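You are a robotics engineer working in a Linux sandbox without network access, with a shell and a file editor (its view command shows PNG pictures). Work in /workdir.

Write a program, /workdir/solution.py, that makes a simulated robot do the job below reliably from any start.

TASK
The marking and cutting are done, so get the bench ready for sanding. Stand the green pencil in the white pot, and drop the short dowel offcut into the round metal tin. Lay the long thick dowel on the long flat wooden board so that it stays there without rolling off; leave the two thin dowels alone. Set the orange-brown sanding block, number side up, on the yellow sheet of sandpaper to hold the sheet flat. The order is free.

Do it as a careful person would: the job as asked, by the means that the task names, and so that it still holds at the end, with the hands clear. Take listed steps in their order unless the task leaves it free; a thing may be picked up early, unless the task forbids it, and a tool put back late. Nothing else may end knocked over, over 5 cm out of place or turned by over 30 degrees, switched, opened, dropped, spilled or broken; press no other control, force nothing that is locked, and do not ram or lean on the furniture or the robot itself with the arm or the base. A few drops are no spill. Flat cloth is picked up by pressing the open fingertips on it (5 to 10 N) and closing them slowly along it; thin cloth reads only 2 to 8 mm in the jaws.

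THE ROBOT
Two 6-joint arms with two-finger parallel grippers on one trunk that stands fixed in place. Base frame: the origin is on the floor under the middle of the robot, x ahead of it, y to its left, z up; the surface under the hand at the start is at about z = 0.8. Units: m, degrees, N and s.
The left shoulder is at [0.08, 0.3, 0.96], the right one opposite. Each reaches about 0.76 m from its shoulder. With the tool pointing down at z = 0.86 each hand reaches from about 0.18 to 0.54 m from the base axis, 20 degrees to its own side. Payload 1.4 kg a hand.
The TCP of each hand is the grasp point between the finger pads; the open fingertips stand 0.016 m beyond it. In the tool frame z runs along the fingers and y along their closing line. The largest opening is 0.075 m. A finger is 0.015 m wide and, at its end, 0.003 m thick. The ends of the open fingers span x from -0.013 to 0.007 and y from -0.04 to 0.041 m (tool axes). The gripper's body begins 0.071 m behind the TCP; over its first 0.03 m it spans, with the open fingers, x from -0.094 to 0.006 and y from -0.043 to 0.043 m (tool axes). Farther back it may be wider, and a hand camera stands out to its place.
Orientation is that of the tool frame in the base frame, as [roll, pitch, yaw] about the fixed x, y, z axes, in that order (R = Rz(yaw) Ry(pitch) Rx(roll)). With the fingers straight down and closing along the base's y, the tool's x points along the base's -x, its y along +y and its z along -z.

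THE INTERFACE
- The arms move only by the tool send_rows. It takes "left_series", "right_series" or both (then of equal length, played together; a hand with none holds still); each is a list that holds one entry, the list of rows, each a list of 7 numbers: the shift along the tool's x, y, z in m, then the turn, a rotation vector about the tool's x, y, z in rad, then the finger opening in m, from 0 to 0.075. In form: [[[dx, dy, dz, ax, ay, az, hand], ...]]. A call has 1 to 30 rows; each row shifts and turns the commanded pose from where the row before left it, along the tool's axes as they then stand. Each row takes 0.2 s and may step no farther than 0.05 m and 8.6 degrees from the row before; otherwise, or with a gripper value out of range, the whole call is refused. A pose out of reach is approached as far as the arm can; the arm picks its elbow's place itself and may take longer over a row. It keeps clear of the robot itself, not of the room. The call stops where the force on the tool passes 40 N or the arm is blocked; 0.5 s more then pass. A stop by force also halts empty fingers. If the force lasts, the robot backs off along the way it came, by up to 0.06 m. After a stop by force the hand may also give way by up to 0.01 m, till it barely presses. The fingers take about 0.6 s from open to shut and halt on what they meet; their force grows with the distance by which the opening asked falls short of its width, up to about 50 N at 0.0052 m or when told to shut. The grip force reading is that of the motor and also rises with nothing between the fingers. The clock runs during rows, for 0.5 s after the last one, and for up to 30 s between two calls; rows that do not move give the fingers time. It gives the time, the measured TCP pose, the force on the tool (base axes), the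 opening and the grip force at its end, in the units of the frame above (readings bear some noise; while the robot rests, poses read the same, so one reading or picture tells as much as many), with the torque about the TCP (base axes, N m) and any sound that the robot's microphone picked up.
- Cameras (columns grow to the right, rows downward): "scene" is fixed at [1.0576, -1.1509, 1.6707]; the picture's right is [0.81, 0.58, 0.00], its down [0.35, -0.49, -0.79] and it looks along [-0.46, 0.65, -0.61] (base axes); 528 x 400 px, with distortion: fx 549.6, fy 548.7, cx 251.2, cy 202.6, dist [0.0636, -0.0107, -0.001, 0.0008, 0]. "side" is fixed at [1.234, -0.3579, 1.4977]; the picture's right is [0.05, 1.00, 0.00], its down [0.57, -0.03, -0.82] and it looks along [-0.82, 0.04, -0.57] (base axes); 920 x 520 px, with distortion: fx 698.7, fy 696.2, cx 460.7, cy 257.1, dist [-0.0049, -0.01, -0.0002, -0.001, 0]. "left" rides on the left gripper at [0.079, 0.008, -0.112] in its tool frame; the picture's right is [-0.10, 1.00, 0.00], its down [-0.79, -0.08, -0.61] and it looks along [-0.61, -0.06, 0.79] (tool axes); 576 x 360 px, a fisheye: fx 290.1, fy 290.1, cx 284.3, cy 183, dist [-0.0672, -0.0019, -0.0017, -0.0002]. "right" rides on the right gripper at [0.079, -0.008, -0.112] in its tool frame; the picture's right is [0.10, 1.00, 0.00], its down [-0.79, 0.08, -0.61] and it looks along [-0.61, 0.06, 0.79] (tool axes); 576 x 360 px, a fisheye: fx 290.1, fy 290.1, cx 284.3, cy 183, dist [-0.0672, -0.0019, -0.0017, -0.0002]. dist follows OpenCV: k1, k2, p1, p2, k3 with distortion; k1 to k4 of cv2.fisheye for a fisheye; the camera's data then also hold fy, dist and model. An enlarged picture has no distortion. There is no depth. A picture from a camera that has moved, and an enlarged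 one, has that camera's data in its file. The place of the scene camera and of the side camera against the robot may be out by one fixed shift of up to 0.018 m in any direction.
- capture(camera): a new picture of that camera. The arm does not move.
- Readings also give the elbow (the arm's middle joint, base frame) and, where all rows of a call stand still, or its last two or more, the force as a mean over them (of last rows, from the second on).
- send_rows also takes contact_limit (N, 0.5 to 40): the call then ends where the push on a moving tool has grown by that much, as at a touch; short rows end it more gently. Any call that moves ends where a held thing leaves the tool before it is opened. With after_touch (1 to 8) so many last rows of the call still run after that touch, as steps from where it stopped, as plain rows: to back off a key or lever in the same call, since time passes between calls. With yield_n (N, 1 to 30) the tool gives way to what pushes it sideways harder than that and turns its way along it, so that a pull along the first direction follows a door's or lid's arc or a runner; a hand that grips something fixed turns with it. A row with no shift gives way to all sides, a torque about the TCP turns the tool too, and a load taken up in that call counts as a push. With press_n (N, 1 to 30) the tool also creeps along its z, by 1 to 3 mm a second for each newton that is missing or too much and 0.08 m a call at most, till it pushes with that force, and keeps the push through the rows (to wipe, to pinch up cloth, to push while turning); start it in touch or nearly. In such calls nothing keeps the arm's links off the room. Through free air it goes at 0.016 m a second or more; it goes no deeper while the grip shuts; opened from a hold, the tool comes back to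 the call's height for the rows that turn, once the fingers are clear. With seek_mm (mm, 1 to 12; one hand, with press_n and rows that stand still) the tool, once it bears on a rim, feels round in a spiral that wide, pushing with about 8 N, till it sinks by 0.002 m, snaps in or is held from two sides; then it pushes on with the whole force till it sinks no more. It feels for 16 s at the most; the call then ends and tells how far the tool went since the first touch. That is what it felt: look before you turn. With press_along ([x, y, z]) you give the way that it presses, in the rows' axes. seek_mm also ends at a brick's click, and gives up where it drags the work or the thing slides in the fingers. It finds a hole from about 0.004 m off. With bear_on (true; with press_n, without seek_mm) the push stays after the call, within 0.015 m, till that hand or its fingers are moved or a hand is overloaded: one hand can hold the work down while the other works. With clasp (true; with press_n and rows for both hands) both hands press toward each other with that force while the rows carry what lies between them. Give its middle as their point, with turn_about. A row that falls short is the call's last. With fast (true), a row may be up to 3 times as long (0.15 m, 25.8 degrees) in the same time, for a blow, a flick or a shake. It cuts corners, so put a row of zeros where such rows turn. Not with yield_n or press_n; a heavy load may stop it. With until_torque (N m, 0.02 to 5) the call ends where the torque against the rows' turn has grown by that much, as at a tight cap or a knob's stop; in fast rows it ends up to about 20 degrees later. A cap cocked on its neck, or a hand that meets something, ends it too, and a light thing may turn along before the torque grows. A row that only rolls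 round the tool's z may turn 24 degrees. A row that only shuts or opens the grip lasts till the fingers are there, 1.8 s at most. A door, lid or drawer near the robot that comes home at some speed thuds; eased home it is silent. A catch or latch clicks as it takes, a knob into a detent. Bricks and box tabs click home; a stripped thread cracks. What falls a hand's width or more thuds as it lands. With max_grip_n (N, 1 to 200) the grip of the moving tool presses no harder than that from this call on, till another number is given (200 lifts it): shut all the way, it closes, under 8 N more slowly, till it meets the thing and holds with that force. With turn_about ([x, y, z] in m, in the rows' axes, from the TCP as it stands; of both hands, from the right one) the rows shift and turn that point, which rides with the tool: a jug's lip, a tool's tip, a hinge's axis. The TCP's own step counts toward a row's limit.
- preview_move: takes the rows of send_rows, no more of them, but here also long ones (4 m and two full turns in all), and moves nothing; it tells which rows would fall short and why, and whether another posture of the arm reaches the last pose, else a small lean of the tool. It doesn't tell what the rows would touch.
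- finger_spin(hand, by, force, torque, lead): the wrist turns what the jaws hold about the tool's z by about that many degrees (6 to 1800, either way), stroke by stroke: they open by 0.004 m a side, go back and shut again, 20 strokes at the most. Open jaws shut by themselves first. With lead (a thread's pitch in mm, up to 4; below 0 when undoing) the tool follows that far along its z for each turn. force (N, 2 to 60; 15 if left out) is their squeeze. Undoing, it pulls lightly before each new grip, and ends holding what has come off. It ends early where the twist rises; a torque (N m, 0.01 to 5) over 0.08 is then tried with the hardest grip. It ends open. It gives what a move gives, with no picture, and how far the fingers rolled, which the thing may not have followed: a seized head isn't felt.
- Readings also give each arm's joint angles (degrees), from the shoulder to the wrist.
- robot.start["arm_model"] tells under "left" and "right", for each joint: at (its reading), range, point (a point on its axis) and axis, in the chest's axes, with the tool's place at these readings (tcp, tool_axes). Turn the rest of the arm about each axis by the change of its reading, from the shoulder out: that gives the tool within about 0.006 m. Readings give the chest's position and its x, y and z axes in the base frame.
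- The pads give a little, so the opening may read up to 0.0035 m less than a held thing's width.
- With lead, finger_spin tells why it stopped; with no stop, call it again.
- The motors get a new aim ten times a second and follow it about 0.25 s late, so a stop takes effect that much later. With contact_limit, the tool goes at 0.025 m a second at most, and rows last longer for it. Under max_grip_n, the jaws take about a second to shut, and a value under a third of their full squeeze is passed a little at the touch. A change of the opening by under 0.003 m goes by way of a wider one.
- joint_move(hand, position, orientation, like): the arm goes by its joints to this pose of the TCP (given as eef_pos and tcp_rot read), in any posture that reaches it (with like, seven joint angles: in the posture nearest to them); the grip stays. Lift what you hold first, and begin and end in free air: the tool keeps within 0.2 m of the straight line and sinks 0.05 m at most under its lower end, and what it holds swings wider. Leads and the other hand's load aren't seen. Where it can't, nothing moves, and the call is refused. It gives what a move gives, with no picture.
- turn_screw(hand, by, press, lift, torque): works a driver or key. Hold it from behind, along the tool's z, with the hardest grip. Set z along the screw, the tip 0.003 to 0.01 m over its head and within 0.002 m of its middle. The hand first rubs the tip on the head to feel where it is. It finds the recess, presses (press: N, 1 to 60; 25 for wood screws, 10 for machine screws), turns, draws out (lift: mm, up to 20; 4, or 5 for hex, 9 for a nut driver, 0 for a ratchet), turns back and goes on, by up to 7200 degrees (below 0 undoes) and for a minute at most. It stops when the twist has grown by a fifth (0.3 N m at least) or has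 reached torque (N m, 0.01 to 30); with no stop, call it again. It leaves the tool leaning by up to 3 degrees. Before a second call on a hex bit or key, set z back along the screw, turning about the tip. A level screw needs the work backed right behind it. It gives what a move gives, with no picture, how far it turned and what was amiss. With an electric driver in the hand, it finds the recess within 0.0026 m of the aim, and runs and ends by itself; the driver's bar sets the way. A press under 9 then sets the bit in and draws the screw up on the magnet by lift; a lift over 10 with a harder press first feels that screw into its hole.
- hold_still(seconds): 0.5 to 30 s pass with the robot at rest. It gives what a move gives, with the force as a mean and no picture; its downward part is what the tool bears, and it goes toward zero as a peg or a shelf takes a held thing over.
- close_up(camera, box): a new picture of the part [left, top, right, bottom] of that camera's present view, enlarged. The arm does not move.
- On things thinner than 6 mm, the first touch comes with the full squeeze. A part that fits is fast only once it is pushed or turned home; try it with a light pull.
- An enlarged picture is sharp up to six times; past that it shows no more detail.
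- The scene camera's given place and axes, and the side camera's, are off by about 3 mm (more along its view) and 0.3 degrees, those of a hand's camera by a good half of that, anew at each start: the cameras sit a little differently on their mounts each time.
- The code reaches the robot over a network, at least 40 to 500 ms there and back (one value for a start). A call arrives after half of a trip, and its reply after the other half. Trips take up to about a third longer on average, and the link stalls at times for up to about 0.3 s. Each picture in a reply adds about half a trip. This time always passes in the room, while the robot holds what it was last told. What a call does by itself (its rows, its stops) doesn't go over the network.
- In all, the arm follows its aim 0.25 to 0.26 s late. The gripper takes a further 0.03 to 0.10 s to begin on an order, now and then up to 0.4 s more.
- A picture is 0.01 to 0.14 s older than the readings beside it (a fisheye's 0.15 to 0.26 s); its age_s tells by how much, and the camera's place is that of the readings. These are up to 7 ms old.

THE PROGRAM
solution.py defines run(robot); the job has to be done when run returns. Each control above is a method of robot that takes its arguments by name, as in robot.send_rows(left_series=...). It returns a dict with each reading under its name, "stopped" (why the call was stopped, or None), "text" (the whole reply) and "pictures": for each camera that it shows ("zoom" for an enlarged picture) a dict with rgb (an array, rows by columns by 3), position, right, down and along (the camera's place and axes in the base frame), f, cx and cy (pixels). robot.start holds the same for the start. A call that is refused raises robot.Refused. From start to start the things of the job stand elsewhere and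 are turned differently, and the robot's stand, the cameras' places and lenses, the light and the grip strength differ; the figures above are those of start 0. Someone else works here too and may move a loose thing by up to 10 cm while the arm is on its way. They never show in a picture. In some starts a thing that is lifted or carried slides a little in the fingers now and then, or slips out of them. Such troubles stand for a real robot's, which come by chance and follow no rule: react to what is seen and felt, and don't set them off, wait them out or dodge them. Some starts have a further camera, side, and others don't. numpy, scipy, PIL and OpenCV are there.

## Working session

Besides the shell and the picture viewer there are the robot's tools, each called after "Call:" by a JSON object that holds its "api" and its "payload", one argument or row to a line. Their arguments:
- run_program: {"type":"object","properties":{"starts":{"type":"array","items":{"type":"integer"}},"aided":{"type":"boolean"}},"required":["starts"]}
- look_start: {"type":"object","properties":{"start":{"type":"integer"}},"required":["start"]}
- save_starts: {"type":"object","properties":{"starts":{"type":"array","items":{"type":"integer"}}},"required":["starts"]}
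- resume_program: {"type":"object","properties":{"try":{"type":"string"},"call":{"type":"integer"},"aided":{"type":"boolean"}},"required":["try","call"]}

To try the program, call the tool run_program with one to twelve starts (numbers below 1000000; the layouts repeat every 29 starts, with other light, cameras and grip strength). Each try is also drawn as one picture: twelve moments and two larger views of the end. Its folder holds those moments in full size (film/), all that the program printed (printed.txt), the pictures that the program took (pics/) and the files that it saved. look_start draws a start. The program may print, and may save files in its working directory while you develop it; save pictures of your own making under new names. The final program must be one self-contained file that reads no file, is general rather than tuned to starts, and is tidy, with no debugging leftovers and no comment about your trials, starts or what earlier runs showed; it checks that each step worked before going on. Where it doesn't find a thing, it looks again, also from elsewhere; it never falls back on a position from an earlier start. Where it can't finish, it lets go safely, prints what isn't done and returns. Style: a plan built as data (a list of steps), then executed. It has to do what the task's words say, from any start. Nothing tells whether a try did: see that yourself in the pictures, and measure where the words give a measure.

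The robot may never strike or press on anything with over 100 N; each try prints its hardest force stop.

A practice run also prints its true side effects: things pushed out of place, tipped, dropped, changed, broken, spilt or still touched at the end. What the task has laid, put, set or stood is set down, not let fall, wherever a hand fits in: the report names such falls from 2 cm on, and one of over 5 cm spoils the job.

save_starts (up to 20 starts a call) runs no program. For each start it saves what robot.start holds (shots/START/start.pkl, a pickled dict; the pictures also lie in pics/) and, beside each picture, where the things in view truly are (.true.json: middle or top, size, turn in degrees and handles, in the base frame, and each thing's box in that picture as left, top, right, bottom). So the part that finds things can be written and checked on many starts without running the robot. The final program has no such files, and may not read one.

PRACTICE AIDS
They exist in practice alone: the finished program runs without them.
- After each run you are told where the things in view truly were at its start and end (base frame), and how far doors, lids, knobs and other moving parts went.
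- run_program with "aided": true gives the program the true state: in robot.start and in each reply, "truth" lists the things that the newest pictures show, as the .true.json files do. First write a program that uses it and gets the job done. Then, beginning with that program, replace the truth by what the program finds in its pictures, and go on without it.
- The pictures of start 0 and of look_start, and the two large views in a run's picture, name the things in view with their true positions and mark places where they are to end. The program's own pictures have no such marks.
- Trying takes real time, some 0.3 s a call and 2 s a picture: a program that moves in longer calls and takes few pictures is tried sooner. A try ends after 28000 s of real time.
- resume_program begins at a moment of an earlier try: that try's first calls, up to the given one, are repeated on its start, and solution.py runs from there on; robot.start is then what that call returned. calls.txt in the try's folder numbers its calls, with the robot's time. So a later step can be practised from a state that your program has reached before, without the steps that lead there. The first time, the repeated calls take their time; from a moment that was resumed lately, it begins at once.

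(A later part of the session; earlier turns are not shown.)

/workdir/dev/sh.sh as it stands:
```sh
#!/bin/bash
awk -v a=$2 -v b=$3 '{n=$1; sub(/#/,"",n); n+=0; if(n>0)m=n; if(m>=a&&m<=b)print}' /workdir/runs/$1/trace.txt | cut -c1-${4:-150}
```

Call:
{"api": "run_program", "payload": {
  "starts": [221,222,230,228,235,236,237,238,239,240,241,242],
  "aided": true
}}

```text
start 221: the program ran to its end; ended at 385 s after 174 calls; force stops 0; side effects: none; picture: runs/023_start221/film.png
truly, at the start (base frame, m): pencil middle [0.529, -0.322, 0.804], turned -75.0 degrees; pen pot middle [0.551, -0.697, 0.85], turned -72.0 degrees; dowel end middle [0.685, -0.574, 0.815], turned 121.0 degrees; scrap tin middle [0.64, -0.316, 0.835], turned -4.0 degrees; thick four-spot dowel middle [0.45, -0.38, 0.816], turned 90.0 degrees; backer board top top [0.331, -0.382, 0.838], turned 93.0 degrees; coarse sanding block middle [0.629, 0.075, 0.816], turned -107.0 degrees; sandpaper sheet middle [0.57, -0.16, 0.8], its own corners [[0.649, -0.204, 0.8], [0.629, -0.091, 0.8], [0.491, -0.115, 0.8], [0.511, -0.229, 0.8]], 100% lying open; tape measure middle [0.34, 0.27, 0.833], turned 110.0 degrees; backer board middle [0.331, -0.382, 0.819], turned 93.0 degrees; sander switch middle [0.451, 0.457, 0.887], slid to 0.0 (shut 0.0, open 0.016); palm sander middle [0.415, 0.474, 0.867], turned 164.0 degrees; battery pack middle [0.339, 0.518, 0.885], turned 162.0 degrees; fine sanding block middle [0.7, 0.28, 0.816], turned 82.0 degrees; thin dowel middle [0.747, -0.29, 0.808], turned 90.0 degrees; thin dowel middle [0.786, -0.32, 0.808], turned 90.0 degrees
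truly, at the end (base frame, m): pencil middle [0.533, -0.697, 0.882], turned 0.0 degrees; pen pot middle [0.551, -0.697, 0.85], turned -72.0 degrees; dowel end middle [0.614, -0.309, 0.82], turned 77.0 degrees; scrap tin middle [0.64, -0.316, 0.835], turned -5.0 degrees; thick four-spot dowel middle [0.331, -0.381, 0.854], turned 93.0 degrees; backer board top top [0.331, -0.382, 0.838], turned 93.0 degrees; coarse sanding block middle [0.565, -0.164, 0.816], turned -160.0 degrees; sandpaper sheet middle [0.569, -0.159, 0.8], its own corners [[0.648, -0.204, 0.8], [0.628, -0.091, 0.8], [0.49, -0.115, 0.801], [0.51, -0.228, 0.8]], 100% lying open; tape measure middle [0.34, 0.27, 0.833], turned 110.0 degrees; backer board middle [0.331, -0.382, 0.819], turned 93.0 degrees; sander switch middle [0.451, 0.457, 0.887], slid to 0.0 (shut 0.0, open 0.016); battery pack middle [0.339, 0.518, 0.885], turned 162.0 degrees; palm sander middle [0.415, 0.474, 0.867], turned 164.0 degrees
truly, parts that move: sander switch slides from 0 (shut) to 16 (open) mm: 0 at the start, 0 to 0 on the way, 0 at the end; spare bar clamp release lever turns from 0 (shut) to 22 (open) degrees: -0 at the start, -0 to -0 on the way, -0 at the end; drill speed switch slides from 0 (shut) to 14 (open) mm: 0 at the start, 0 to 0 on the way, 0 at the end; drill direction switch slides from -6 (shut) to 6 (open) mm: 6 at the start, 6 to 6 on the way, 6 at the end; drill trigger slides from 0 (shut) to 10 (open) mm: -0 at the start, -0 to -0 on the way, -0 at the end
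The bench is ready for sanding.

start 222: the program ran to its end; ended at 327 s after 176 calls; force stops 0; side effects: none; picture: runs/023_start222/film.png
truly, at the start (base frame, m): pencil middle [0.559, -0.421, 0.804], turned -150.0 degrees; pen pot middle [0.593, -0.705, 0.85], turned 149.0 degrees; dowel end middle [0.605, -0.514, 0.815], turned -144.0 degrees; scrap tin middle [0.594, -0.287, 0.835], turned 98.0 degrees; thick four-spot dowel middle [0.45, -0.38, 0.816], turned 90.0 degrees; backer board top top [0.331, -0.382, 0.838], turned 93.0 degrees; coarse sanding block middle [0.633, 0.005, 0.816], turned 56.0 degrees; sandpaper sheet middle [0.57, -0.16, 0.8], its own corners [[0.649, -0.204, 0.8], [0.629, -0.091, 0.8], [0.491, -0.115, 0.8], [0.511, -0.229, 0.8]], 100% lying open; tape measure middle [0.34, 0.27, 0.833], turned 110.0 degrees; sander switch middle [0.451, 0.457, 0.887], slid to 0.0 (shut 0.0, open 0.016); palm sander middle [0.415, 0.474, 0.867], turned 164.0 degrees; battery pack middle [0.339, 0.518, 0.885], turned 162.0 degrees; backer board middle [0.331, -0.382, 0.819], turned 93.0 degrees; fine sanding block middle [0.7, 0.28, 0.816], turned 82.0 degrees; cordless drill middle [0.399, -0.908, 0.936], turned -62.0 degrees; battery pack middle [0.398, -0.906, 0.823], turned -62.0 degrees
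truly, at the end (base frame, m): pencil middle [0.575, -0.712, 0.884], turned -174.0 degrees; pen pot middle [0.593, -0.705, 0.85], turned 149.0 degrees; dowel end middle [0.568, -0.278, 0.819], turned -122.0 degrees; scrap tin middle [0.594, -0.287, 0.835], turned 98.0 degrees; thick four-spot dowel middle [0.333, -0.382, 0.854], turned 93.0 degrees; backer board top top [0.331, -0.382, 0.838], turned 93.0 degrees; coarse sanding block middle [0.568, -0.16, 0.816], turned 10.0 degrees; sandpaper sheet middle [0.57, -0.16, 0.8], its own corners [[0.649, -0.205, 0.8], [0.629, -0.091, 0.8], [0.491, -0.116, 0.801], [0.511, -0.229, 0.8]], 100% lying open; tape measure middle [0.34, 0.27, 0.833], turned 110.0 degrees; backer board middle [0.331, -0.382, 0.819], turned 93.0 degrees; sander switch middle [0.451, 0.457, 0.887], slid to 0.0 (shut 0.0, open 0.016); palm sander middle [0.415, 0.474, 0.867], turned 164.0 degrees
truly, parts that move: sander switch slides from 0 (shut) to 16 (open) mm: 0 at the start, 0 to 0 on the way, 0 at the end; drill direction switch slides from -6 (shut) to 6 (open) mm: 6 at the start, 6 to 6 on the way, 6 at the end; spare bar clamp release lever turns from 0 (shut) to 22 (open) degrees: -0 at the start, -0 to -0 on the way, -0 at the end; drill trigger slides from 0 (shut) to 10 (open) mm: -0 at the start, -0 to -0 on the way, -0 at the end; drill speed switch slides from 0 (shut) to 14 (open) mm: 0 at the start, 0 to 0 on the way, 0 at the end; drill chuck turns from 0 (shut) to 360 (open) degrees: 0 at the start, 0 to 0 on the way, 0 at the end
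#37 JUMP right pencil 54 
The bench is ready for sanding.

start 230: the program ran to its end; ended at 336 s after 177 calls; force stops 0; side effects: none; picture: runs/023_start230/film.png
truly, at the start (base frame, m): pencil middle [0.608, -0.507, 0.804], turned 27.0 degrees; pen pot middle [0.543, -0.696, 0.85], turned 75.0 degrees; dowel end middle [0.625, -0.626, 0.815], turned -61.0 degrees; scrap tin middle [0.579, -0.353, 0.835], turned 151.0 degrees; thick four-spot dowel middle [0.45, -0.43, 0.816], turned 90.0 degrees; backer board top top [0.331, -0.432, 0.838], turned 93.0 degrees; coarse sanding block middle [0.609, 0.037, 0.816], turned 79.0 degrees; sandpaper sheet middle [0.57, -0.21, 0.8], its own corners [[0.649, -0.254, 0.8], [0.629, -0.141, 0.8], [0.491, -0.165, 0.8], [0.511, -0.279, 0.8]], 100% lying open; tape measure middle [0.34, 0.22, 0.833], turned 110.0 degrees; sander switch middle [0.451, 0.407, 0.887], slid to 0.0 (shut 0.0, open 0.016); palm sander middle [0.415, 0.424, 0.867], turned 164.0 degrees; battery pack middle [0.339, 0.468, 0.885], turned 162.0 degrees; backer board middle [0.331, -0.432, 0.819], turned 93.0 degrees; fine sanding block middle [0.7, 0.23, 0.816], turned 82.0 degrees; cordless drill middle [0.399, -0.958, 0.936], turned -62.0 degrees; battery pack middle [0.398, -0.956, 0.823], turned -62.0 degrees
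truly, at the end (base frame, m): pencil middle [0.524, -0.696, 0.882], turned -14.0 degrees; pen pot middle [0.543, -0.696, 0.85], turned 75.0 degrees; dowel end middle [0.572, -0.329, 0.819], turned -142.0 degrees; scrap tin middle [0.579, -0.353, 0.835], turned 151.0 degrees; thick four-spot dowel middle [0.33, -0.43, 0.854], turned 93.0 degrees; backer board top top [0.331, -0.432, 0.838], turned 93.0 degrees; coarse sanding block middle [0.564, -0.211, 0.816], turned 21.0 degrees; sandpaper sheet middle [0.571, -0.21, 0.8], its own corners [[0.65, -0.254, 0.8], [0.629, -0.141, 0.8], [0.492, -0.165, 0.801], [0.512, -0.279, 0.8]], 100% lying open; battery pack middle [0.339, 0.468, 0.885], turned 162.0 degrees; sander switch middle [0.451, 0.407, 0.887], slid to 0.0 (shut 0.0, open 0.016); tape measure middle [0.34, 0.22, 0.833], turned 110.0 degrees; palm sander middle [0.415, 0.424, 0.867], turned 164.0 degrees; backer board middle [0.331, -0.432, 0.819], turned 93.0 degrees
truly, parts that move: sander switch slides from 0 (shut) to 16 (open) mm: 0 at the start, 0 to 0 on the way, 0 at the end; drill direction switch slides from -6 (shut) to 6 (open) mm: 6 at the start, 6 to 6 on the way, 6 at the end; drill speed switch slides from 0 (shut) to 14 (open) mm: 0 at the start, 0 to 0 on the way, 0 at the end; drill trigger slides from 0 (shut) to 10 (open) mm: -0 at the start, -0 to -0 on the way, -0 at the end
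The bench is ready for sanding.

start 228: the program ran to its end; ended at 334 s after 180 calls; force stops 0; side effects: none; picture: runs/023_start228/film.png
truly, at the start (base frame, m): pencil middle [0.589, -0.471, 0.804], turned 125.0 degrees; pen pot middle [0.545, -0.627, 0.85], turned 167.0 degrees; dowel end middle [0.683, -0.524, 0.815], turned -128.0 degrees; scrap tin middle [0.561, -0.281, 0.835], turned -73.0 degrees; thick four-spot dowel middle [0.45, -0.33, 0.816], turned 90.0 degrees; backer board top top [0.331, -0.332, 0.838], turned 93.0 degrees; coarse sanding block middle [0.584, 0.035, 0.816], turned -63.0 degrees; sandpaper sheet middle [0.57, -0.11, 0.8], its own corners [[0.649, -0.154, 0.8], [0.629, -0.041, 0.8], [0.491, -0.065, 0.8], [0.511, -0.179, 0.8]], 100% lying open; tape measure middle [0.34, 0.32, 0.833], turned 110.0 degrees; sander switch middle [0.451, 0.507, 0.887], slid to 0.0 (shut 0.0, open 0.016); palm sander middle [0.415, 0.524, 0.867], turned 164.0 degrees; battery pack middle [0.339, 0.568, 0.885], turned 162.0 degrees; fine sanding block middle [0.7, 0.33, 0.816], turned 82.0 degrees; backer board middle [0.331, -0.332, 0.819], turned 93.0 degrees; cordless drill middle [0.399, -0.858, 0.936], turned -62.0 degrees; battery pack middle [0.398, -0.856, 0.823], turned -62.0 degrees
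truly, at the end (base frame, m): pencil middle [0.544, -0.608, 0.883], turned 91.0 degrees; pen pot middle [0.545, -0.627, 0.85], turned 167.0 degrees; dowel end middle [0.551, -0.271, 0.819], turned -154.0 degrees; scrap tin middle [0.561, -0.281, 0.835], turned -73.0 degrees; thick four-spot dowel middle [0.331, -0.331, 0.854], turned 93.0 degrees; backer board top top [0.331, -0.332, 0.838], turned 93.0 degrees; coarse sanding block middle [0.568, -0.11, 0.816], turned -20.0 degrees; sandpaper sheet middle [0.57, -0.11, 0.8], its own corners [[0.649, -0.154, 0.8], [0.629, -0.041, 0.8], [0.491, -0.065, 0.8], [0.511, -0.179, 0.8]], 100% lying open; tape measure middle [0.34, 0.32, 0.833], turned 110.0 degrees; backer board middle [0.331, -0.332, 0.819], turned 93.0 degrees; sander switch middle [0.451, 0.507, 0.887], slid to 0.0 (shut 0.0, open 0.016); battery pack middle [0.339, 0.568, 0.885], turned 162.0 degrees; palm sander middle [0.415, 0.524, 0.867], turned 164.0 degrees
truly, parts that move: sander switch slides from 0 (shut) to 16 (open) mm: 0 at the start, 0 to 0 on the way, 0 at the end; drill direction switch slides from -6 (shut) to 6 (open) mm: 6 at the start, 6 to 6 on the way, 6 at the end; drill trigger slides from 0 (shut) to 10 (open) mm: -0 at the start, -0 to -0 on the way, -0 at the end; drill speed switch slides from 0 (shut) to 14 (open) mm: 0 at the start, 0 to 0 on the way, 0 at the end; spare bar clamp release lever turns from 0 (shut) to 22 (open) degrees: -0 at the start, -0 to -0 on the way, -0 at the end
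The bench is ready for sanding.

start 235: the program ran to its end; ended at 357 s after 182 calls; force stops 0; side effects: none; picture: runs/023_start235/film.png
truly, at the start (base frame, m): pencil middle [0.452, -0.45, 0.804], turned -78.0 degrees; pen pot middle [0.48, -0.685, 0.85], turned -99.0 degrees; dowel end middle [0.59, -0.559, 0.815], turned -86.0 degrees; scrap tin middle [0.547, -0.447, 0.835], turned 172.0 degrees; thick four-spot dowel middle [0.4, -0.43, 0.816], turned 90.0 degrees; backer board top top [0.281, -0.432, 0.838], turned 93.0 degrees; coarse sanding block middle [0.531, -0.033, 0.816], turned 36.0 degrees; sandpaper sheet middle [0.52, -0.21, 0.8], its own corners [[0.599, -0.254, 0.8], [0.579, -0.141, 0.8], [0.441, -0.165, 0.8], [0.461, -0.279, 0.8]], 100% lying open; sander switch middle [0.401, 0.407, 0.887], slid to 0.0 (shut 0.0, open 0.016); palm sander middle [0.365, 0.424, 0.867], turned 164.0 degrees; tape measure middle [0.29, 0.22, 0.833], turned 110.0 degrees; battery pack middle [0.289, 0.468, 0.885], turned 162.0 degrees; backer board middle [0.281, -0.432, 0.819], turned 93.0 degrees; fine sanding block middle [0.65, 0.23, 0.816], turned 82.0 degrees; cordless drill middle [0.349, -0.958, 0.936], turned -62.0 degrees; battery pack middle [0.348, -0.956, 0.823], turned -62.0 degrees
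truly, at the end (base frame, m): pencil middle [0.498, -0.691, 0.883], turned -19.0 degrees; pen pot middle [0.48, -0.685, 0.85], turned -98.0 degrees; dowel end middle [0.543, -0.439, 0.819], turned -161.0 degrees; scrap tin middle [0.547, -0.447, 0.835], turned 172.0 degrees; thick four-spot dowel middle [0.279, -0.432, 0.854], turned 93.0 degrees; backer board top top [0.281, -0.432, 0.838], turned 93.0 degrees; coarse sanding block middle [0.518, -0.211, 0.816], turned 10.0 degrees; sandpaper sheet middle [0.52, -0.21, 0.8], its own corners [[0.599, -0.255, 0.8], [0.579, -0.141, 0.8], [0.441, -0.165, 0.801], [0.461, -0.279, 0.8]], 100% lying open; sander switch middle [0.401, 0.407, 0.887], slid to 0.0 (shut 0.0, open 0.016); tape measure middle [0.29, 0.22, 0.833], turned 110.0 degrees; palm sander middle [0.365, 0.424, 0.867], turned 164.0 degrees; backer board middle [0.281, -0.432, 0.819], turned 93.0 degrees; fine sanding block middle [0.65, 0.23, 0.816], turned 82.0 degrees
truly, parts that move: sander switch slides from 0 (shut) to 16 (open) mm: 0 at the start, 0 to 0 on the way, 0 at the end; drill direction switch slides from -6 (shut) to 6 (open) mm: 6 at the start, 6 to 6 on the way, 6 at the end; drill speed switch slides from 0 (shut) to 14 (open) mm: 0 at the start, 0 to 0 on the way, 0 at the end; drill trigger slides from 0 (shut) to 10 (open) mm: -0 at the start, -0 to -0 on the way, -0 at the end; drill chuck turns from 0 (shut) to 360 (open) degrees: 0 at the start, 0 to 0 on the way, 0 at the end
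The bench is ready for sanding.

start 236: the program ran to its end; ended at 357 s after 169 calls; force stops 0; side effects: none; picture: runs/023_start236/film.png
truly, at the start (base frame, m): pencil middle [0.466, -0.316, 0.804], turned -90.0 degrees; pen pot middle [0.539, -0.66, 0.85], turned 46.0 degrees; dowel end middle [0.525, -0.365, 0.815], turned 159.0 degrees; scrap tin middle [0.603, -0.263, 0.835], turned -56.0 degrees; thick four-spot dowel middle [0.4, -0.33, 0.816], turned 90.0 degrees; backer board top top [0.281, -0.332, 0.838], turned 93.0 degrees; coarse sanding block middle [0.473, 0.158, 0.816], turned 4.0 degrees; sandpaper sheet middle [0.52, -0.11, 0.8], its own corners [[0.599, -0.154, 0.8], [0.579, -0.041, 0.8], [0.441, -0.065, 0.8], [0.461, -0.179, 0.8]], 100% lying open; tape measure middle [0.29, 0.32, 0.833], turned 110.0 degrees; backer board middle [0.281, -0.332, 0.819], turned 93.0 degrees; sander switch middle [0.401, 0.507, 0.887], slid to 0.0 (shut 0.0, open 0.016); palm sander middle [0.365, 0.524, 0.867], turned 164.0 degrees; fine sanding block middle [0.65, 0.33, 0.816], turned 82.0 degrees; battery pack middle [0.289, 0.568, 0.885], turned 162.0 degrees; thin dowel middle [0.697, -0.24, 0.808], turned 90.0 degrees; thin dowel middle [0.736, -0.27, 0.808], turned 90.0 degrees
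truly, at the end (base frame, m): pencil middle [0.534, -0.658, 0.895], turned 173.0 degrees; pen pot middle [0.539, -0.66, 0.85], turned 46.0 degrees; dowel end middle [0.62, -0.272, 0.819], turned -120.0 degrees; scrap tin middle [0.603, -0.263, 0.835], turned -56.0 degrees; thick four-spot dowel middle [0.282, -0.333, 0.854], turned 93.0 degrees; backer board top top [0.281, -0.332, 0.838], turned 93.0 degrees; coarse sanding block middle [0.517, -0.109, 0.816], turned -10.0 degrees; sandpaper sheet middle [0.52, -0.11, 0.8], its own corners [[0.599, -0.155, 0.8], [0.579, -0.041, 0.8], [0.441, -0.065, 0.8], [0.461, -0.179, 0.8]], 100% lying open; tape measure middle [0.29, 0.32, 0.833], turned 110.0 degrees; backer board middle [0.281, -0.332, 0.819], turned 93.0 degrees; sander switch middle [0.401, 0.507, 0.887], slid to 0.0 (shut 0.0, open 0.016); palm sander middle [0.365, 0.524, 0.867], turned 164.0 degrees; battery pack middle [0.289, 0.568, 0.885], turned 162.0 degrees; fine sanding block middle [0.65, 0.33, 0.816], turned 82.0 degrees
truly, parts that move: sander switch slides from 0 (shut) to 16 (open) mm: 0 at the start, 0 to 0 on the way, 0 at the end; drill direction switch slides from -6 (shut) to 6 (open) mm: 6 at the start, 6 to 6 on the way, 6 at the end; drill speed switch slides from 0 (shut) to 14 (open) mm: 0 at the start, 0 to 0 on the way, 0 at the end; spare bar clamp release lever turns from 0 (shut) to 22 (open) degrees: -0 at the start, -0 to -0 on the way, -0 at the end; spare bar clamp trigger turns from 0 (shut) to 24 (open) degrees: -0 at the start, -0 to -0 on the way, -0 at the end; drill trigger slides from 0 (shut) to 10 (open) mm: -0 at the start, -0 to -0 on the way, -0 at the end
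The bench is ready for sanding.

start 237: the program ran to its end; ended at 567 s after 270 calls; force stops 0; side effects: none; picture: runs/023_start237/film.png
truly, at the start (base frame, m): pencil middle [0.54, -0.43, 0.804], turned -101.0 degrees; pen pot middle [0.579, -0.671, 0.85], turned 146.0 degrees; dowel end middle [0.675, -0.527, 0.815], turned 1.0 degrees; scrap tin middle [0.65, -0.366, 0.835], turned -120.0 degrees; thick four-spot dowel middle [0.45, -0.38, 0.816], turned 90.0 degrees; backer board top top [0.331, -0.382, 0.838], turned 93.0 degrees; coarse sanding block middle [0.546, 0.065, 0.816], turned -72.0 degrees; sandpaper sheet middle [0.57, -0.16, 0.8], its own corners [[0.649, -0.204, 0.8], [0.629, -0.091, 0.8], [0.491, -0.115, 0.8], [0.511, -0.229, 0.8]], 100% lying open; tape measure middle [0.34, 0.27, 0.833], turned 110.0 degrees; sander switch middle [0.451, 0.457, 0.887], slid to 0.0 (shut 0.0, open 0.016); palm sander middle [0.415, 0.474, 0.867], turned 164.0 degrees; battery pack middle [0.339, 0.518, 0.885], turned 162.0 degrees; backer board middle [0.331, -0.382, 0.819], turned 93.0 degrees; fine sanding block middle [0.7, 0.28, 0.816], turned 82.0 degrees; cordless drill middle [0.399, -0.908, 0.936], turned -62.0 degrees; battery pack middle [0.398, -0.906, 0.823], turned -62.0 degrees
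truly, at the end (base frame, m): pencil middle [0.565, -0.659, 0.882], turned -29.0 degrees; pen pot middle [0.579, -0.671, 0.85], turned 146.0 degrees; dowel end middle [0.623, -0.376, 0.819], turned 109.0 degrees; scrap tin middle [0.65, -0.366, 0.835], turned -120.0 degrees; thick four-spot dowel middle [0.332, -0.381, 0.854], turned 93.0 degrees; backer board top top [0.331, -0.382, 0.838], turned 93.0 degrees; coarse sanding block middle [0.568, -0.148, 0.816], turned -30.0 degrees; sandpaper sheet middle [0.571, -0.161, 0.8], its own corners [[0.65, -0.206, 0.8], [0.63, -0.092, 0.8], [0.492, -0.117, 0.8], [0.512, -0.23, 0.8]], 100% lying open; tape measure middle [0.34, 0.27, 0.833], turned 110.0 degrees; backer board middle [0.331, -0.382, 0.819], turned 93.0 degrees; sander switch middle [0.451, 0.457, 0.887], slid to 0.0 (shut 0.0, open 0.016); battery pack middle [0.339, 0.518, 0.885], turned 162.0 degrees; palm sander middle [0.415, 0.474, 0.867], turned 164.0 degrees
truly, parts that move: sander switch slides from 0 (shut) to 16 (open) mm: 0 at the start, 0 to 0 on the way, 0 at the end; drill direction switch slides from -6 (shut) to 6 (open) mm: 6 at the start, 6 to 6 on the way, 6 at the end; spare bar clamp release lever turns from 0 (shut) to 22 (open) degrees: -0 at the start, -0 to -0 on the way, -0 at the end; spare bar clamp trigger turns from 0 (shut) to 24 (open) degrees: -0 at the start, -0 to -0 on the way, -0 at the end; drill speed switch slides from 0 (shut) to 14 (open) mm: 0 at the start, 0 to 0 on the way, 0 at the end; drill chuck turns from 0 (shut) to 360 (open) degrees: 0 at the start, 0 to 0 on the way, 0 at the end
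#35 STOPPED stopped in row 6 (right hand): the held thing left the tool; the commanded pose is now the measured one
While trying to lay the thick dowel on the board: the dowel slipped out of the fingers
43 check dowel_lies_on_board False in 4 calls
#62 STOPPED stopped in row 10 (right hand): the held thing left the tool; the commanded pose is now the measured one
While trying to lay the thick dowel on the board: the dowel slipped out of the fingers
#68 JUMP scene dowel 98 
70 check dowel_lies_on_board False in 4 calls
While trying to stand the pencil in the pot: the pencil slipped out of the fingers
#200 STOPPED stopped in row 1 (right hand): the held thing left the tool; the commanded pose is now the measured one
While clearing the right hand: stopped in row 1 (right hand): the held thing left the tool; the commanded pose is now the measured one
220 check pencil_is_in_pot False in 19 calls
#221 JUMP scene pencil 61 
The bench is ready for sanding.

start 238: the program ran to its end; ended at 531 s after 252 calls; force stops 0; side effects: none; picture: runs/023_start238/film.png
truly, at the start (base frame, m): pencil middle [0.57, -0.41, 0.804], turned 90.0 degrees; pen pot middle [0.638, -0.644, 0.85], turned 31.0 degrees; dowel end middle [0.643, -0.517, 0.815], turned 57.0 degrees; scrap tin middle [0.657, -0.343, 0.835], turned 28.0 degrees; thick four-spot dowel middle [0.495, -0.283, 0.816], turned 92.0 degrees; backer board top top [0.381, -0.382, 0.838], turned 93.0 degrees; coarse sanding block middle [0.694, 0.007, 0.816], turned 89.0 degrees; sandpaper sheet middle [0.62, -0.16, 0.8], its own corners [[0.699, -0.204, 0.8], [0.679, -0.091, 0.8], [0.541, -0.115, 0.8], [0.561, -0.229, 0.8]], 100% lying open; tape measure middle [0.39, 0.27, 0.833],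 turned 110.0 degrees; sander switch middle [0.501, 0.457, 0.887], slid to 0.0 (shut 0.0, open 0.016); palm sander middle [0.465, 0.474, 0.867], turned 164.0 degrees; battery pack middle [0.389, 0.518, 0.885], turned 162.0 degrees; backer board middle [0.381, -0.382, 0.819], turned 93.0 degrees; fine sanding block middle [0.75, 0.28, 0.816], turned 82.0 degrees; cordless drill middle [0.449, -0.908, 0.936], turned -62.0 degrees; battery pack middle [0.448, -0.906, 0.823], turned -62.0 degrees
truly, at the end (base frame, m): pencil middle [0.642, -0.648, 0.895], turned -145.0 degrees; pen pot middle [0.638, -0.644, 0.85], turned 32.0 degrees; dowel end middle [0.679, -0.36, 0.819], turned 62.0 degrees; scrap tin middle [0.657, -0.343, 0.835], turned 28.0 degrees; thick four-spot dowel middle [0.381, -0.383, 0.854], turned 93.0 degrees; backer board top top [0.381, -0.382, 0.838], turned 93.0 degrees; coarse sanding block middle [0.622, -0.16, 0.816], turned 10.0 degrees; sandpaper sheet middle [0.621, -0.159, 0.8], its own corners [[0.7, -0.204, 0.8], [0.68, -0.091, 0.8], [0.543, -0.115, 0.801], [0.563, -0.228, 0.8]], 100% lying open; tape measure middle [0.39, 0.27, 0.833], turned 110.0 degrees; backer board middle [0.381, -0.382, 0.819], turned 93.0 degrees; battery pack middle [0.389, 0.518, 0.885], turned 162.0 degrees; sander switch middle [0.501, 0.457, 0.887], slid to 0.0 (shut 0.0, open 0.016); palm sander middle [0.465, 0.474, 0.867], turned 164.0 degrees
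truly, parts that move: sander switch slides from 0 (shut) to 16 (open) mm: 0 at the start, 0 to 0 on the way, 0 at the end; drill direction switch slides from -6 (shut) to 6 (open) mm: 6 at the start, 6 to 6 on the way, 6 at the end; drill speed switch slides from 0 (shut) to 14 (open) mm: 0 at the start, 0 to 0 on the way, 0 at the end; drill trigger slides from 0 (shut) to 10 (open) mm: -0 at the start, -0 to -0 on the way, -0 at the end; spare bar clamp release lever turns from 0 (shut) to 22 (open) degrees: -0 at the start, -0 to -0 on the way, -0 at the end
While trying to lay the thick dowel on the board: the dowel slipped out of the fingers
#36 STOPPED stopped in row 1 (right hand): the held thing left the tool; the commanded pose is now the measured one
While clearing the right hand: stopped in row 1 (right hand): the held thing left the tool; the commanded pose is now the measured one
44 check dowel_lies_on_board False in 4 calls
#90 JUMP scene offcut 23 
93 backed off offcut
#96 JUMP right offcut 23 
97 backed off offcut
134 slide ['block']
The bench is ready for sanding.

start 239: the program ran to its end; ended at 320 s after 179 calls; force stops 0; side effects: none; picture: runs/023_start239/film.png
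truly, at the start (base frame, m): pencil middle [0.484, -0.411, 0.804], turned 74.0 degrees; pen pot middle [0.549, -0.708, 0.85], turned 169.0 degrees; dowel end middle [0.536, -0.529, 0.815], turned 25.0 degrees; scrap tin middle [0.593, -0.436, 0.835], turned 179.0 degrees; thick four-spot dowel middle [0.4, -0.43, 0.816], turned 90.0 degrees; backer board top top [0.281, -0.432, 0.838], turned 93.0 degrees; coarse sanding block middle [0.496, 0.008, 0.816], turned 11.0 degrees; sandpaper sheet middle [0.52, -0.21, 0.8], its own corners [[0.599, -0.254, 0.8], [0.579, -0.141, 0.8], [0.441, -0.165, 0.8], [0.461, -0.279, 0.8]], 100% lying open; sander switch middle [0.401, 0.407, 0.887], slid to 0.0 (shut 0.0, open 0.016); palm sander middle [0.365, 0.424, 0.867], turned 164.0 degrees; tape measure middle [0.29, 0.22, 0.833], turned 110.0 degrees; battery pack middle [0.289, 0.468, 0.885], turned 162.0 degrees; backer board middle [0.281, -0.432, 0.819], turned 93.0 degrees; fine sanding block middle [0.65, 0.23, 0.816], turned 82.0 degrees; cordless drill middle [0.349, -0.958, 0.936], turned -62.0 degrees; battery pack middle [0.348, -0.956, 0.823], turned -62.0 degrees
truly, at the end (base frame, m): pencil middle [0.549, -0.713, 0.895], turned 100.0 degrees; pen pot middle [0.549, -0.708, 0.85], turned 169.0 degrees; dowel end middle [0.6, -0.44, 0.819], turned 118.0 degrees; scrap tin middle [0.593, -0.436, 0.835], turned 179.0 degrees; thick four-spot dowel middle [0.282, -0.434, 0.854], turned 93.0 degrees; backer board top top [0.281, -0.432, 0.838], turned 93.0 degrees; coarse sanding block middle [0.522, -0.209, 0.816], turned 10.0 degrees; sandpaper sheet middle [0.52, -0.21, 0.8], its own corners [[0.599, -0.255, 0.8], [0.579, -0.141, 0.8], [0.441, -0.165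, 0.801], [0.461, -0.279, 0.8]], 100% lying open; sander switch middle [0.401, 0.407, 0.887], slid to 0.0 (shut 0.0, open 0.016); tape measure middle [0.29, 0.22, 0.833], turned 110.0 degrees; palm sander middle [0.365, 0.424, 0.867], turned 164.0 degrees; backer board middle [0.281, -0.432, 0.819], turned 93.0 degrees; fine sanding block middle [0.65, 0.23, 0.816], turned 82.0 degrees
truly, parts that move: sander switch slides from 0 (shut) to 16 (open) mm: 0 at the start, 0 to 0 on the way, 0 at the end; drill direction switch slides from -6 (shut) to 6 (open) mm: 6 at the start, 6 to 6 on the way, 6 at the end; spare bar clamp release lever turns from 0 (shut) to 22 (open) degrees: -0 at the start, -0 to -0 on the way, -0 at the end; drill speed switch slides from 0 (shut) to 14 (open) mm: 0 at the start, 0 to 0 on the way, 0 at the end; drill trigger slides from 0 (shut) to 10 (open) mm: -0 at the start, -0 to -0 on the way, -0 at the end; drill chuck turns from 0 (shut) to 360 (open) degrees: 0 at the start, 0 to 0 on the way, 0 at the end; spare bar clamp trigger turns from 0 (shut) to 24 (open) degrees: -0 at the start, -0 to -0 on the way, -0 at the end
The bench is ready for sanding.

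start 240: the program ran to its end; ended at 421 s after 180 calls; force stops 0; side effects: coarse sanding block was let fall 2 cm into its place; picture: runs/023_start240/film.png
truly, at the start (base frame, m): pencil middle [0.51, -0.346, 0.804], turned -74.0 degrees; pen pot middle [0.648, -0.613, 0.85], turned 61.0 degrees; dowel end middle [0.661, -0.405, 0.815], turned 97.0 degrees; scrap tin middle [0.616, -0.257, 0.835], turned -21.0 degrees; thick four-spot dowel middle [0.45, -0.33, 0.816], turned 90.0 degrees; backer board top top [0.331, -0.332, 0.838], turned 93.0 degrees; coarse sanding block middle [0.582, 0.129, 0.816], turned 102.0 degrees; sandpaper sheet middle [0.57, -0.11, 0.8], its own corners [[0.649, -0.154, 0.8], [0.629, -0.041, 0.8], [0.491, -0.065, 0.8], [0.511, -0.179, 0.8]], 100% lying open; tape measure middle [0.34, 0.32, 0.833], turned 110.0 degrees; sander switch middle [0.451, 0.507, 0.887], slid to 0.0 (shut 0.0, open 0.016); palm sander middle [0.415, 0.524, 0.867], turned 164.0 degrees; battery pack middle [0.339, 0.568, 0.885], turned 162.0 degrees; cordless drill middle [0.399, -0.858, 0.936], turned -62.0 degrees; battery pack middle [0.398, -0.856, 0.823], turned -62.0 degrees; fine sanding block middle [0.7, 0.33, 0.816], turned 82.0 degrees; drill direction switch middle [0.401, -0.85, 0.962], slid to 0.006 (shut -0.006, open 0.006)
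truly, at the end (base frame, m): pencil middle [0.664, -0.621, 0.883], turned 149.0 degrees; pen pot middle [0.648, -0.613, 0.85], turned 61.0 degrees; dowel end middle [0.592, -0.247, 0.82], turned 59.0 degrees; scrap tin middle [0.616, -0.257, 0.835], turned -21.0 degrees; thick four-spot dowel middle [0.332, -0.332, 0.854], turned 93.0 degrees; backer board top top [0.331, -0.332, 0.838], turned 93.0 degrees; coarse sanding block middle [0.57, -0.111, 0.816], turned 170.0 degrees; sandpaper sheet middle [0.567, -0.108, 0.8], its own corners [[0.646, -0.153, 0.8], [0.627, -0.039, 0.8], [0.489, -0.062, 0.8], [0.508, -0.176, 0.8]], 100% lying open; tape measure middle [0.34, 0.32, 0.833], turned 110.0 degrees; backer board middle [0.331, -0.332, 0.819], turned 93.0 degrees; sander switch middle [0.451, 0.507, 0.887], slid to 0.0 (shut 0.0, open 0.016); battery pack middle [0.339, 0.568, 0.885], turned 162.0 degrees; palm sander middle [0.415, 0.524, 0.867], turned 164.0 degrees
truly, parts that move: sander switch slides from 0 (shut) to 16 (open) mm: 0 at the start, 0 to 0 on the way, 0 at the end; drill direction switch slides from -6 (shut) to 6 (open) mm: 6 at the start, 6 to 6 on the way, 6 at the end; drill trigger slides from 0 (shut) to 10 (open) mm: -0 at the start, -0 to -0 on the way, -0 at the end; drill speed switch slides from 0 (shut) to 14 (open) mm: 0 at the start, 0 to 0 on the way, 0 at the end; spare bar clamp release lever turns from 0 (shut) to 22 (open) degrees: -0 at the start, -0 to -0 on the way, -0 at the end; spare bar clamp trigger turns from 0 (shut) to 24 (open) degrees: -0 at the start, -0 to -0 on the way, -0 at the end; spare bar clamp sliding jaw slides from 0 (shut) to 155 (open) mm: 35 at the start, 35 to 35 on the way, 35 at the end
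#150 JUMP scene pencil 15 right
The bench is ready for sanding.

start 241: the program ran to its end; ended at 342 s after 184 calls; force stops 0; side effects: none; picture: runs/023_start241/film.png
truly, at the start (base frame, m): pencil middle [0.457, -0.264, 0.804], turned 76.0 degrees; pen pot middle [0.528, -0.622, 0.85], turned 133.0 degrees; dowel end middle [0.636, -0.506, 0.815], turned -145.0 degrees; scrap tin middle [0.586, -0.388, 0.835], turned -111.0 degrees; thick four-spot dowel middle [0.4, -0.33, 0.816], turned 90.0 degrees; backer board top top [0.281, -0.332, 0.838], turned 93.0 degrees; coarse sanding block middle [0.532, 0.08, 0.816], turned 26.0 degrees; sandpaper sheet middle [0.52, -0.11, 0.8], its own corners [[0.599, -0.154, 0.8], [0.579, -0.041, 0.8], [0.441, -0.065, 0.8], [0.461, -0.179, 0.8]], 100% lying open; tape measure middle [0.29, 0.32, 0.833], turned 110.0 degrees; backer board middle [0.281, -0.332, 0.819], turned 93.0 degrees; sander switch middle [0.401, 0.507, 0.887], slid to 0.0 (shut 0.0, open 0.016); palm sander middle [0.365, 0.524, 0.867], turned 164.0 degrees; fine sanding block middle [0.65, 0.33, 0.816], turned 82.0 degrees; thin dowel middle [0.697, -0.24, 0.808], turned 90.0 degrees; thin dowel middle [0.736, -0.27, 0.808], turned 90.0 degrees
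truly, at the end (base frame, m): pencil middle [0.525, -0.64, 0.883], turned -98.0 degrees; pen pot middle [0.528, -0.622, 0.85], turned 133.0 degrees; dowel end middle [0.576, -0.361, 0.82], turned -154.0 degrees; scrap tin middle [0.586, -0.388, 0.835], turned -111.0 degrees; thick four-spot dowel middle [0.281, -0.334, 0.854], turned 93.0 degrees; backer board top top [0.281, -0.332, 0.838], turned 93.0 degrees; coarse sanding block middle [0.519, -0.111, 0.816], turned 10.0 degrees; sandpaper sheet middle [0.52, -0.11, 0.8], its own corners [[0.599, -0.154, 0.8], [0.579, -0.041, 0.8], [0.441, -0.065, 0.801], [0.461, -0.179, 0.8]], 100% lying open; tape measure middle [0.29, 0.32, 0.833], turned 110.0 degrees; backer board middle [0.281, -0.332, 0.819], turned 93.0 degrees; palm sander middle [0.365, 0.524, 0.867], turned 164.0 degrees; fine sanding block middle [0.65, 0.33, 0.816], turned 82.0 degrees
truly, parts that move: sander switch slides from 0 (shut) to 16 (open) mm: 0 at the start, 0 to 0 on the way, 0 at the end; drill direction switch slides from -6 (shut) to 6 (open) mm: 6 at the start, 6 to 6 on the way, 6 at the end; drill trigger slides from 0 (shut) to 10 (open) mm: -0 at the start, -0 to -0 on the way, -0 at the end; spare bar clamp release lever turns from 0 (shut) to 22 (open) degrees: -0 at the start, -0 to -0 on the way, -0 at the end; spare bar clamp trigger turns from 0 (shut) to 24 (open) degrees: -0 at the start, -0 to -0 on the way, -0 at the end; spare bar clamp sliding jaw slides from 0 (shut) to 155 (open) mm: 35 at the start, 35 to 35 on the way, 35 at the end; drill speed switch slides from 0 (shut) to 14 (open) mm: 0 at the start, 0 to 0 on the way, 0 at the end; drill chuck turns from 0 (shut) to 360 (open) degrees: 0 at the start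, 0 to 0 on the way, 0 at the end
#130 JUMP scene block 13 
#159 JUMP side block 13 
The bench is ready for sanding.

start 242: the program ran to its end; ended at 392 s after 187 calls; force stops 0; side effects: none; picture: runs/023_start242/film.png
truly, at the start (base frame, m): pencil middle [0.536, -0.406, 0.804], turned 81.0 degrees; pen pot middle [0.602, -0.611, 0.85], turned 47.0 degrees; dowel end middle [0.635, -0.515, 0.815], turned -63.0 degrees; scrap tin middle [0.631, -0.3, 0.835], turned 73.0 degrees; thick four-spot dowel middle [0.45, -0.38, 0.816], turned 90.0 degrees; backer board top top [0.331, -0.382, 0.838], turned 93.0 degrees; coarse sanding block middle [0.564, -0.007, 0.816], turned -18.0 degrees; sandpaper sheet middle [0.57, -0.16, 0.8], its own corners [[0.649, -0.204, 0.8], [0.629, -0.091, 0.8], [0.491, -0.115, 0.8], [0.511, -0.229, 0.8]], 100% lying open; tape measure middle [0.34, 0.27, 0.833], turned 110.0 degrees; sander switch middle [0.451, 0.457, 0.887], slid to 0.0 (shut 0.0, open 0.016); palm sander middle [0.415, 0.474, 0.867], turned 164.0 degrees; battery pack middle [0.339, 0.518, 0.885], turned 162.0 degrees; backer board middle [0.331, -0.382, 0.819], turned 93.0 degrees; fine sanding block middle [0.7, 0.28, 0.816], turned 82.0 degrees; cordless drill middle [0.399, -0.908, 0.936], turned -62.0 degrees; battery pack middle [0.398, -0.906, 0.823], turned -62.0 degrees
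truly, at the end (base frame, m): pencil middle [0.61, -0.628, 0.883], turned 135.0 degrees; pen pot middle [0.602, -0.611, 0.85], turned 47.0 degrees; dowel end middle [0.627, -0.297, 0.819], turned -39.0 degrees; scrap tin middle [0.631, -0.3, 0.835], turned 73.0 degrees; thick four-spot dowel middle [0.33, -0.381, 0.854], turned 93.0 degrees; backer board top top [0.331, -0.382, 0.838], turned 93.0 degrees; coarse sanding block middle [0.567, -0.161, 0.816], turned 10.0 degrees; sandpaper sheet middle [0.57, -0.16, 0.8], its own corners [[0.649, -0.204, 0.8], [0.629, -0.091, 0.8], [0.491, -0.115, 0.801], [0.511, -0.229, 0.8]], 100% lying open; tape measure middle [0.34, 0.27, 0.833], turned 110.0 degrees; backer board middle [0.331, -0.382, 0.819], turned 93.0 degrees; sander switch middle [0.451, 0.457, 0.887], slid to 0.0 (shut 0.0, open 0.016); battery pack middle [0.339, 0.518, 0.885], turned 162.0 degrees; palm sander middle [0.415, 0.474, 0.867], turned 164.0 degrees
truly, parts that move: sander switch slides from 0 (shut) to 16 (open) mm: 0 at the start, 0 to 0 on the way, 0 at the end; drill direction switch slides from -6 (shut) to 6 (open) mm: 6 at the start, 6 to 6 on the way, 6 at the end; drill speed switch slides from 0 (shut) to 14 (open) mm: 0 at the start, 0 to 0 on the way, 0 at the end; drill trigger slides from 0 (shut) to 10 (open) mm: -0 at the start, -0 to -0 on the way, -0 at the end; spare bar clamp release lever turns from 0 (shut) to 22 (open) degrees: -0 at the start, -0 to -0 on the way, -0 at the end
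#132 JUMP right pencil 49 
136 backed off pencil
The bench is ready for sanding.
```

```bash
cd /workdir/dev && export OPENBLAS_NUM_THREADS=1 && cat fp.txt; echo; ./sh.sh 023_start240 104 132 190; echo; ./sh.sh 023_start238 84 104 190
```

```text
019_start215  {'tin': (0, 64), 'pot': (0, 210)} recal tried 9
019_start216  {'tin': (0, 65), 'pot': (0, 136)} recal tried 7
019_start217 [RECAL #75 0.02>0.86 d25]  {'tin': (0, 62), 'pot': (0, 131)} recal tried 7
019_start218  {'tin': (0, 66), 'pot': (0, 134)} recal tried 5
019_start219  {'tin': (0, 62), 'pot': (0, 142)} recal tried 5
019_start220  {'tin': (0, 64), 'pot': (0, 140)} recal tried 14
019_start221 [RECAL #74 0.35>0.86 d16] [RECAL #92 0.51>0.71 d13]  {'tin': (0, 53), 'pot': (0, 125)} recal tried 12
019_start222 [RECAL #77 0.06>0.80 d42] [RECAL #97 0.62>0.82 d12]  {'tin': (0, 67), 'pot': (0, 133)} recal tried 15
019_start223  {'tin': (0, 68), 'pot': (0, 137)} recal tried 10
019_start224  {'tin': (0, 64), 'pot': (0, 125)} recal tried 5
019_start225  {'tin': (0, 62), 'pot': (0, 124)} recal tried 7
019_start226  {'tin': (0, 60), 'pot': (0, 142)} recal tried 13
022_start215 [RECAL #131 0.63>0.82 d4]  {'tin': (0, 85), 'pot': (0, 170)} recal tried 8
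022_start220  {'tin': (0, 64), 'pot': (0, 147)} recal tried 12

#104 t244 left 1.4s 965--39---- moved ['block'] | block in hand [-1.   0.9  9.7] ax -48 w 62.8 {'tin'}
#106 travel left to [ 562.  -119.8  866.9] err [-0.7  0.3 -3.1]
#107 t254 left 1.5s --3-47357-- moved [] block[-1.  -4.1  5. ] | block in hand [-1.   0.9  9.7] ax -48 w 62.8 {'thin dowel', 'block'}
#108 t254 left 1.4s --3-47357-- moved [] block[-1.1 -4.1  5. ] | block in hand [-1.   0.9  9.7] ax -48 w 62.8 {'thin dowel', 'block'}
#109 t254 scene 0.8s 989-99999-- moved ['block'] block[-2.  -4.1 -4.7] | block in hand [ 4.9 -1.8 12.6] ax -46 w 62.8 
#110 t254 side 0.7s 999-69999-- moved [] | block in hand [3.3 0.2 9.2] ax -47 w 62.8 
#111 settle x1 to [ 565.7 -122.   860.5] err [-2.   0.4 -1.5] first [-2.   0.4 -1.5] lead [ 1.5 -1.5 -0.5] F [-6.1  7.1 -1. ]
#112 settle x1 to [ 565.7 -122.   841.9] err [ 0.6 -1.4  3.9] first [ 0.6 -1.4  3.9] lead [ 0.8  1.  -6.7] F [ 0.4 -0.3  1.7]
#113 t265 left 1.3s --3-47666-- moved [] | block in hand [ 2.  -0.2 10.1] ax -48 w 62.8 {'thin dowel'}
#115 lower x2 err [-1.5  0.3 -0.6]
#116 jaws 0 -> 63.4 grip 12.0 moved [ 1.1 -1.2  1.1]
#117 jaws 70 -> 70.3 grip 0.0 moved [1.7 0.  3.3]
#118 jaws 80 -> 75.0 grip 0.0 moved [-0.5 -0.4 -3.2]
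#120 t281 left 1.1s --5-67559-- moved [] 
#121 travel left to [ 315.2  286.8 1060.1] err [ 1.8 -0.7  0.2]
#122 find ['block', 'sheet']
#123 t291 scene 0.9s 999-99899-- moved [] 
#124 find ['block', 'sheet']
#125 t296 scene 1.1s 999-99899-- moved [] 
#126 t296 scene 1.0s 999-99899-- moved [] 
#126 patch block 300
#126 check block_lies_on_sheet True in 5 calls
#126 find ['pencil', 'pot']
#127 t296 scene 1.0s 999-99899-- moved [] 
#128 jaws 24 -> 24.3 grip 0.1 moved [-0.1 -0.1 -0. ]
#129 travel right to [ 501.8 -325.2  935. ] err [-0.3  0.1 -1.2]
#130 t309 right 0.5s 969--9999-- moved [] 
#131 settle x1 to [ 501.7 -325.   855. ] err [-1.8  0.5 -0.5] first [-1.8  0.5 -0.5] lead [ 0.7 -0.3 -3.7] F [-2.8  0.2  2. ]
#132 t314 right 0.7s 989--99-9-- moved [] 

#84 t192 right 0.7s --9-68----6 moved [] pencil[-1.3  5.7 -0. ] 
#85 t192 scene 0.9s 999-8-99997 moved [] pencil[-1.3  5.8 -0. ] 
#88 settle x3 to [ 638.5 -511.3  884.1] err [-0.5  0.2 -3. ] first [ 0.9 -2.9  4.5] lead [-0.1  0.3 -0.8] F [-0.1 -0.2 -0.5]
#89 t200 right 1.6s --6-86----2 moved [] pencil[-1.4  5.7 -0. ] {'offcut'}
#90 JUMP scene offcut 23 
#90 t200 scene 0.8s 999-8-99999 moved ['offcut'] pencil[-1.6  5.2 -0. ] offcut[20.1  2.9  0. ] 
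#93 travel right to [ 627.8 -508.2  935. ] err [ 0.6  0.  -3.4]
93 backed off offcut
#94 jaws 45 -> 44.8 grip 0.1 moved [-0.   0.1  0. ]
#95 travel right to [ 657.2 -508.7  935. ] err [-1.6 -1.2 -4.4]
#96 JUMP right offcut 23 
#96 t212 right 1.7s --8-77----7 moved ['offcut'] pencil[-1.4  4.8 -0. ] 
#97 t212 scene 1.0s 999-8-99996 moved [] pencil[-1.5  4.9 -0. ] 
97 backed off offcut
#98 jaws 45 -> 44.8 grip 0.0 moved [0.2 0.3 0.1]
#99 travel right to [ 638.7 -508.4  935. ] err [ 1.7 -1.6  2.6]
#100 t219 right 0.6s --9-89----7 moved [] pencil[-1.5  4.8 -0. ] 
#101 t219 scene 1.0s 999-8-98997 moved [] pencil[-1.5  4.9 -0. ] 
#102 settle x1 to [ 638.7 -508.6  884.1] err [-2.2  0.8 -2.9] first [-2.2  0.8 -2.9] lead [ 0.5  2.2 -4.1] F [-8.1  2.6 -1.3]
#103 t225 right 1.7s --7-86----5 moved [] pencil[-1.5  4.8 -0. ] 
#104 t225 scene 0.7s 999-8-99993 moved [] pencil[-1.6  4.9 -0. ] {'offcut'}
```

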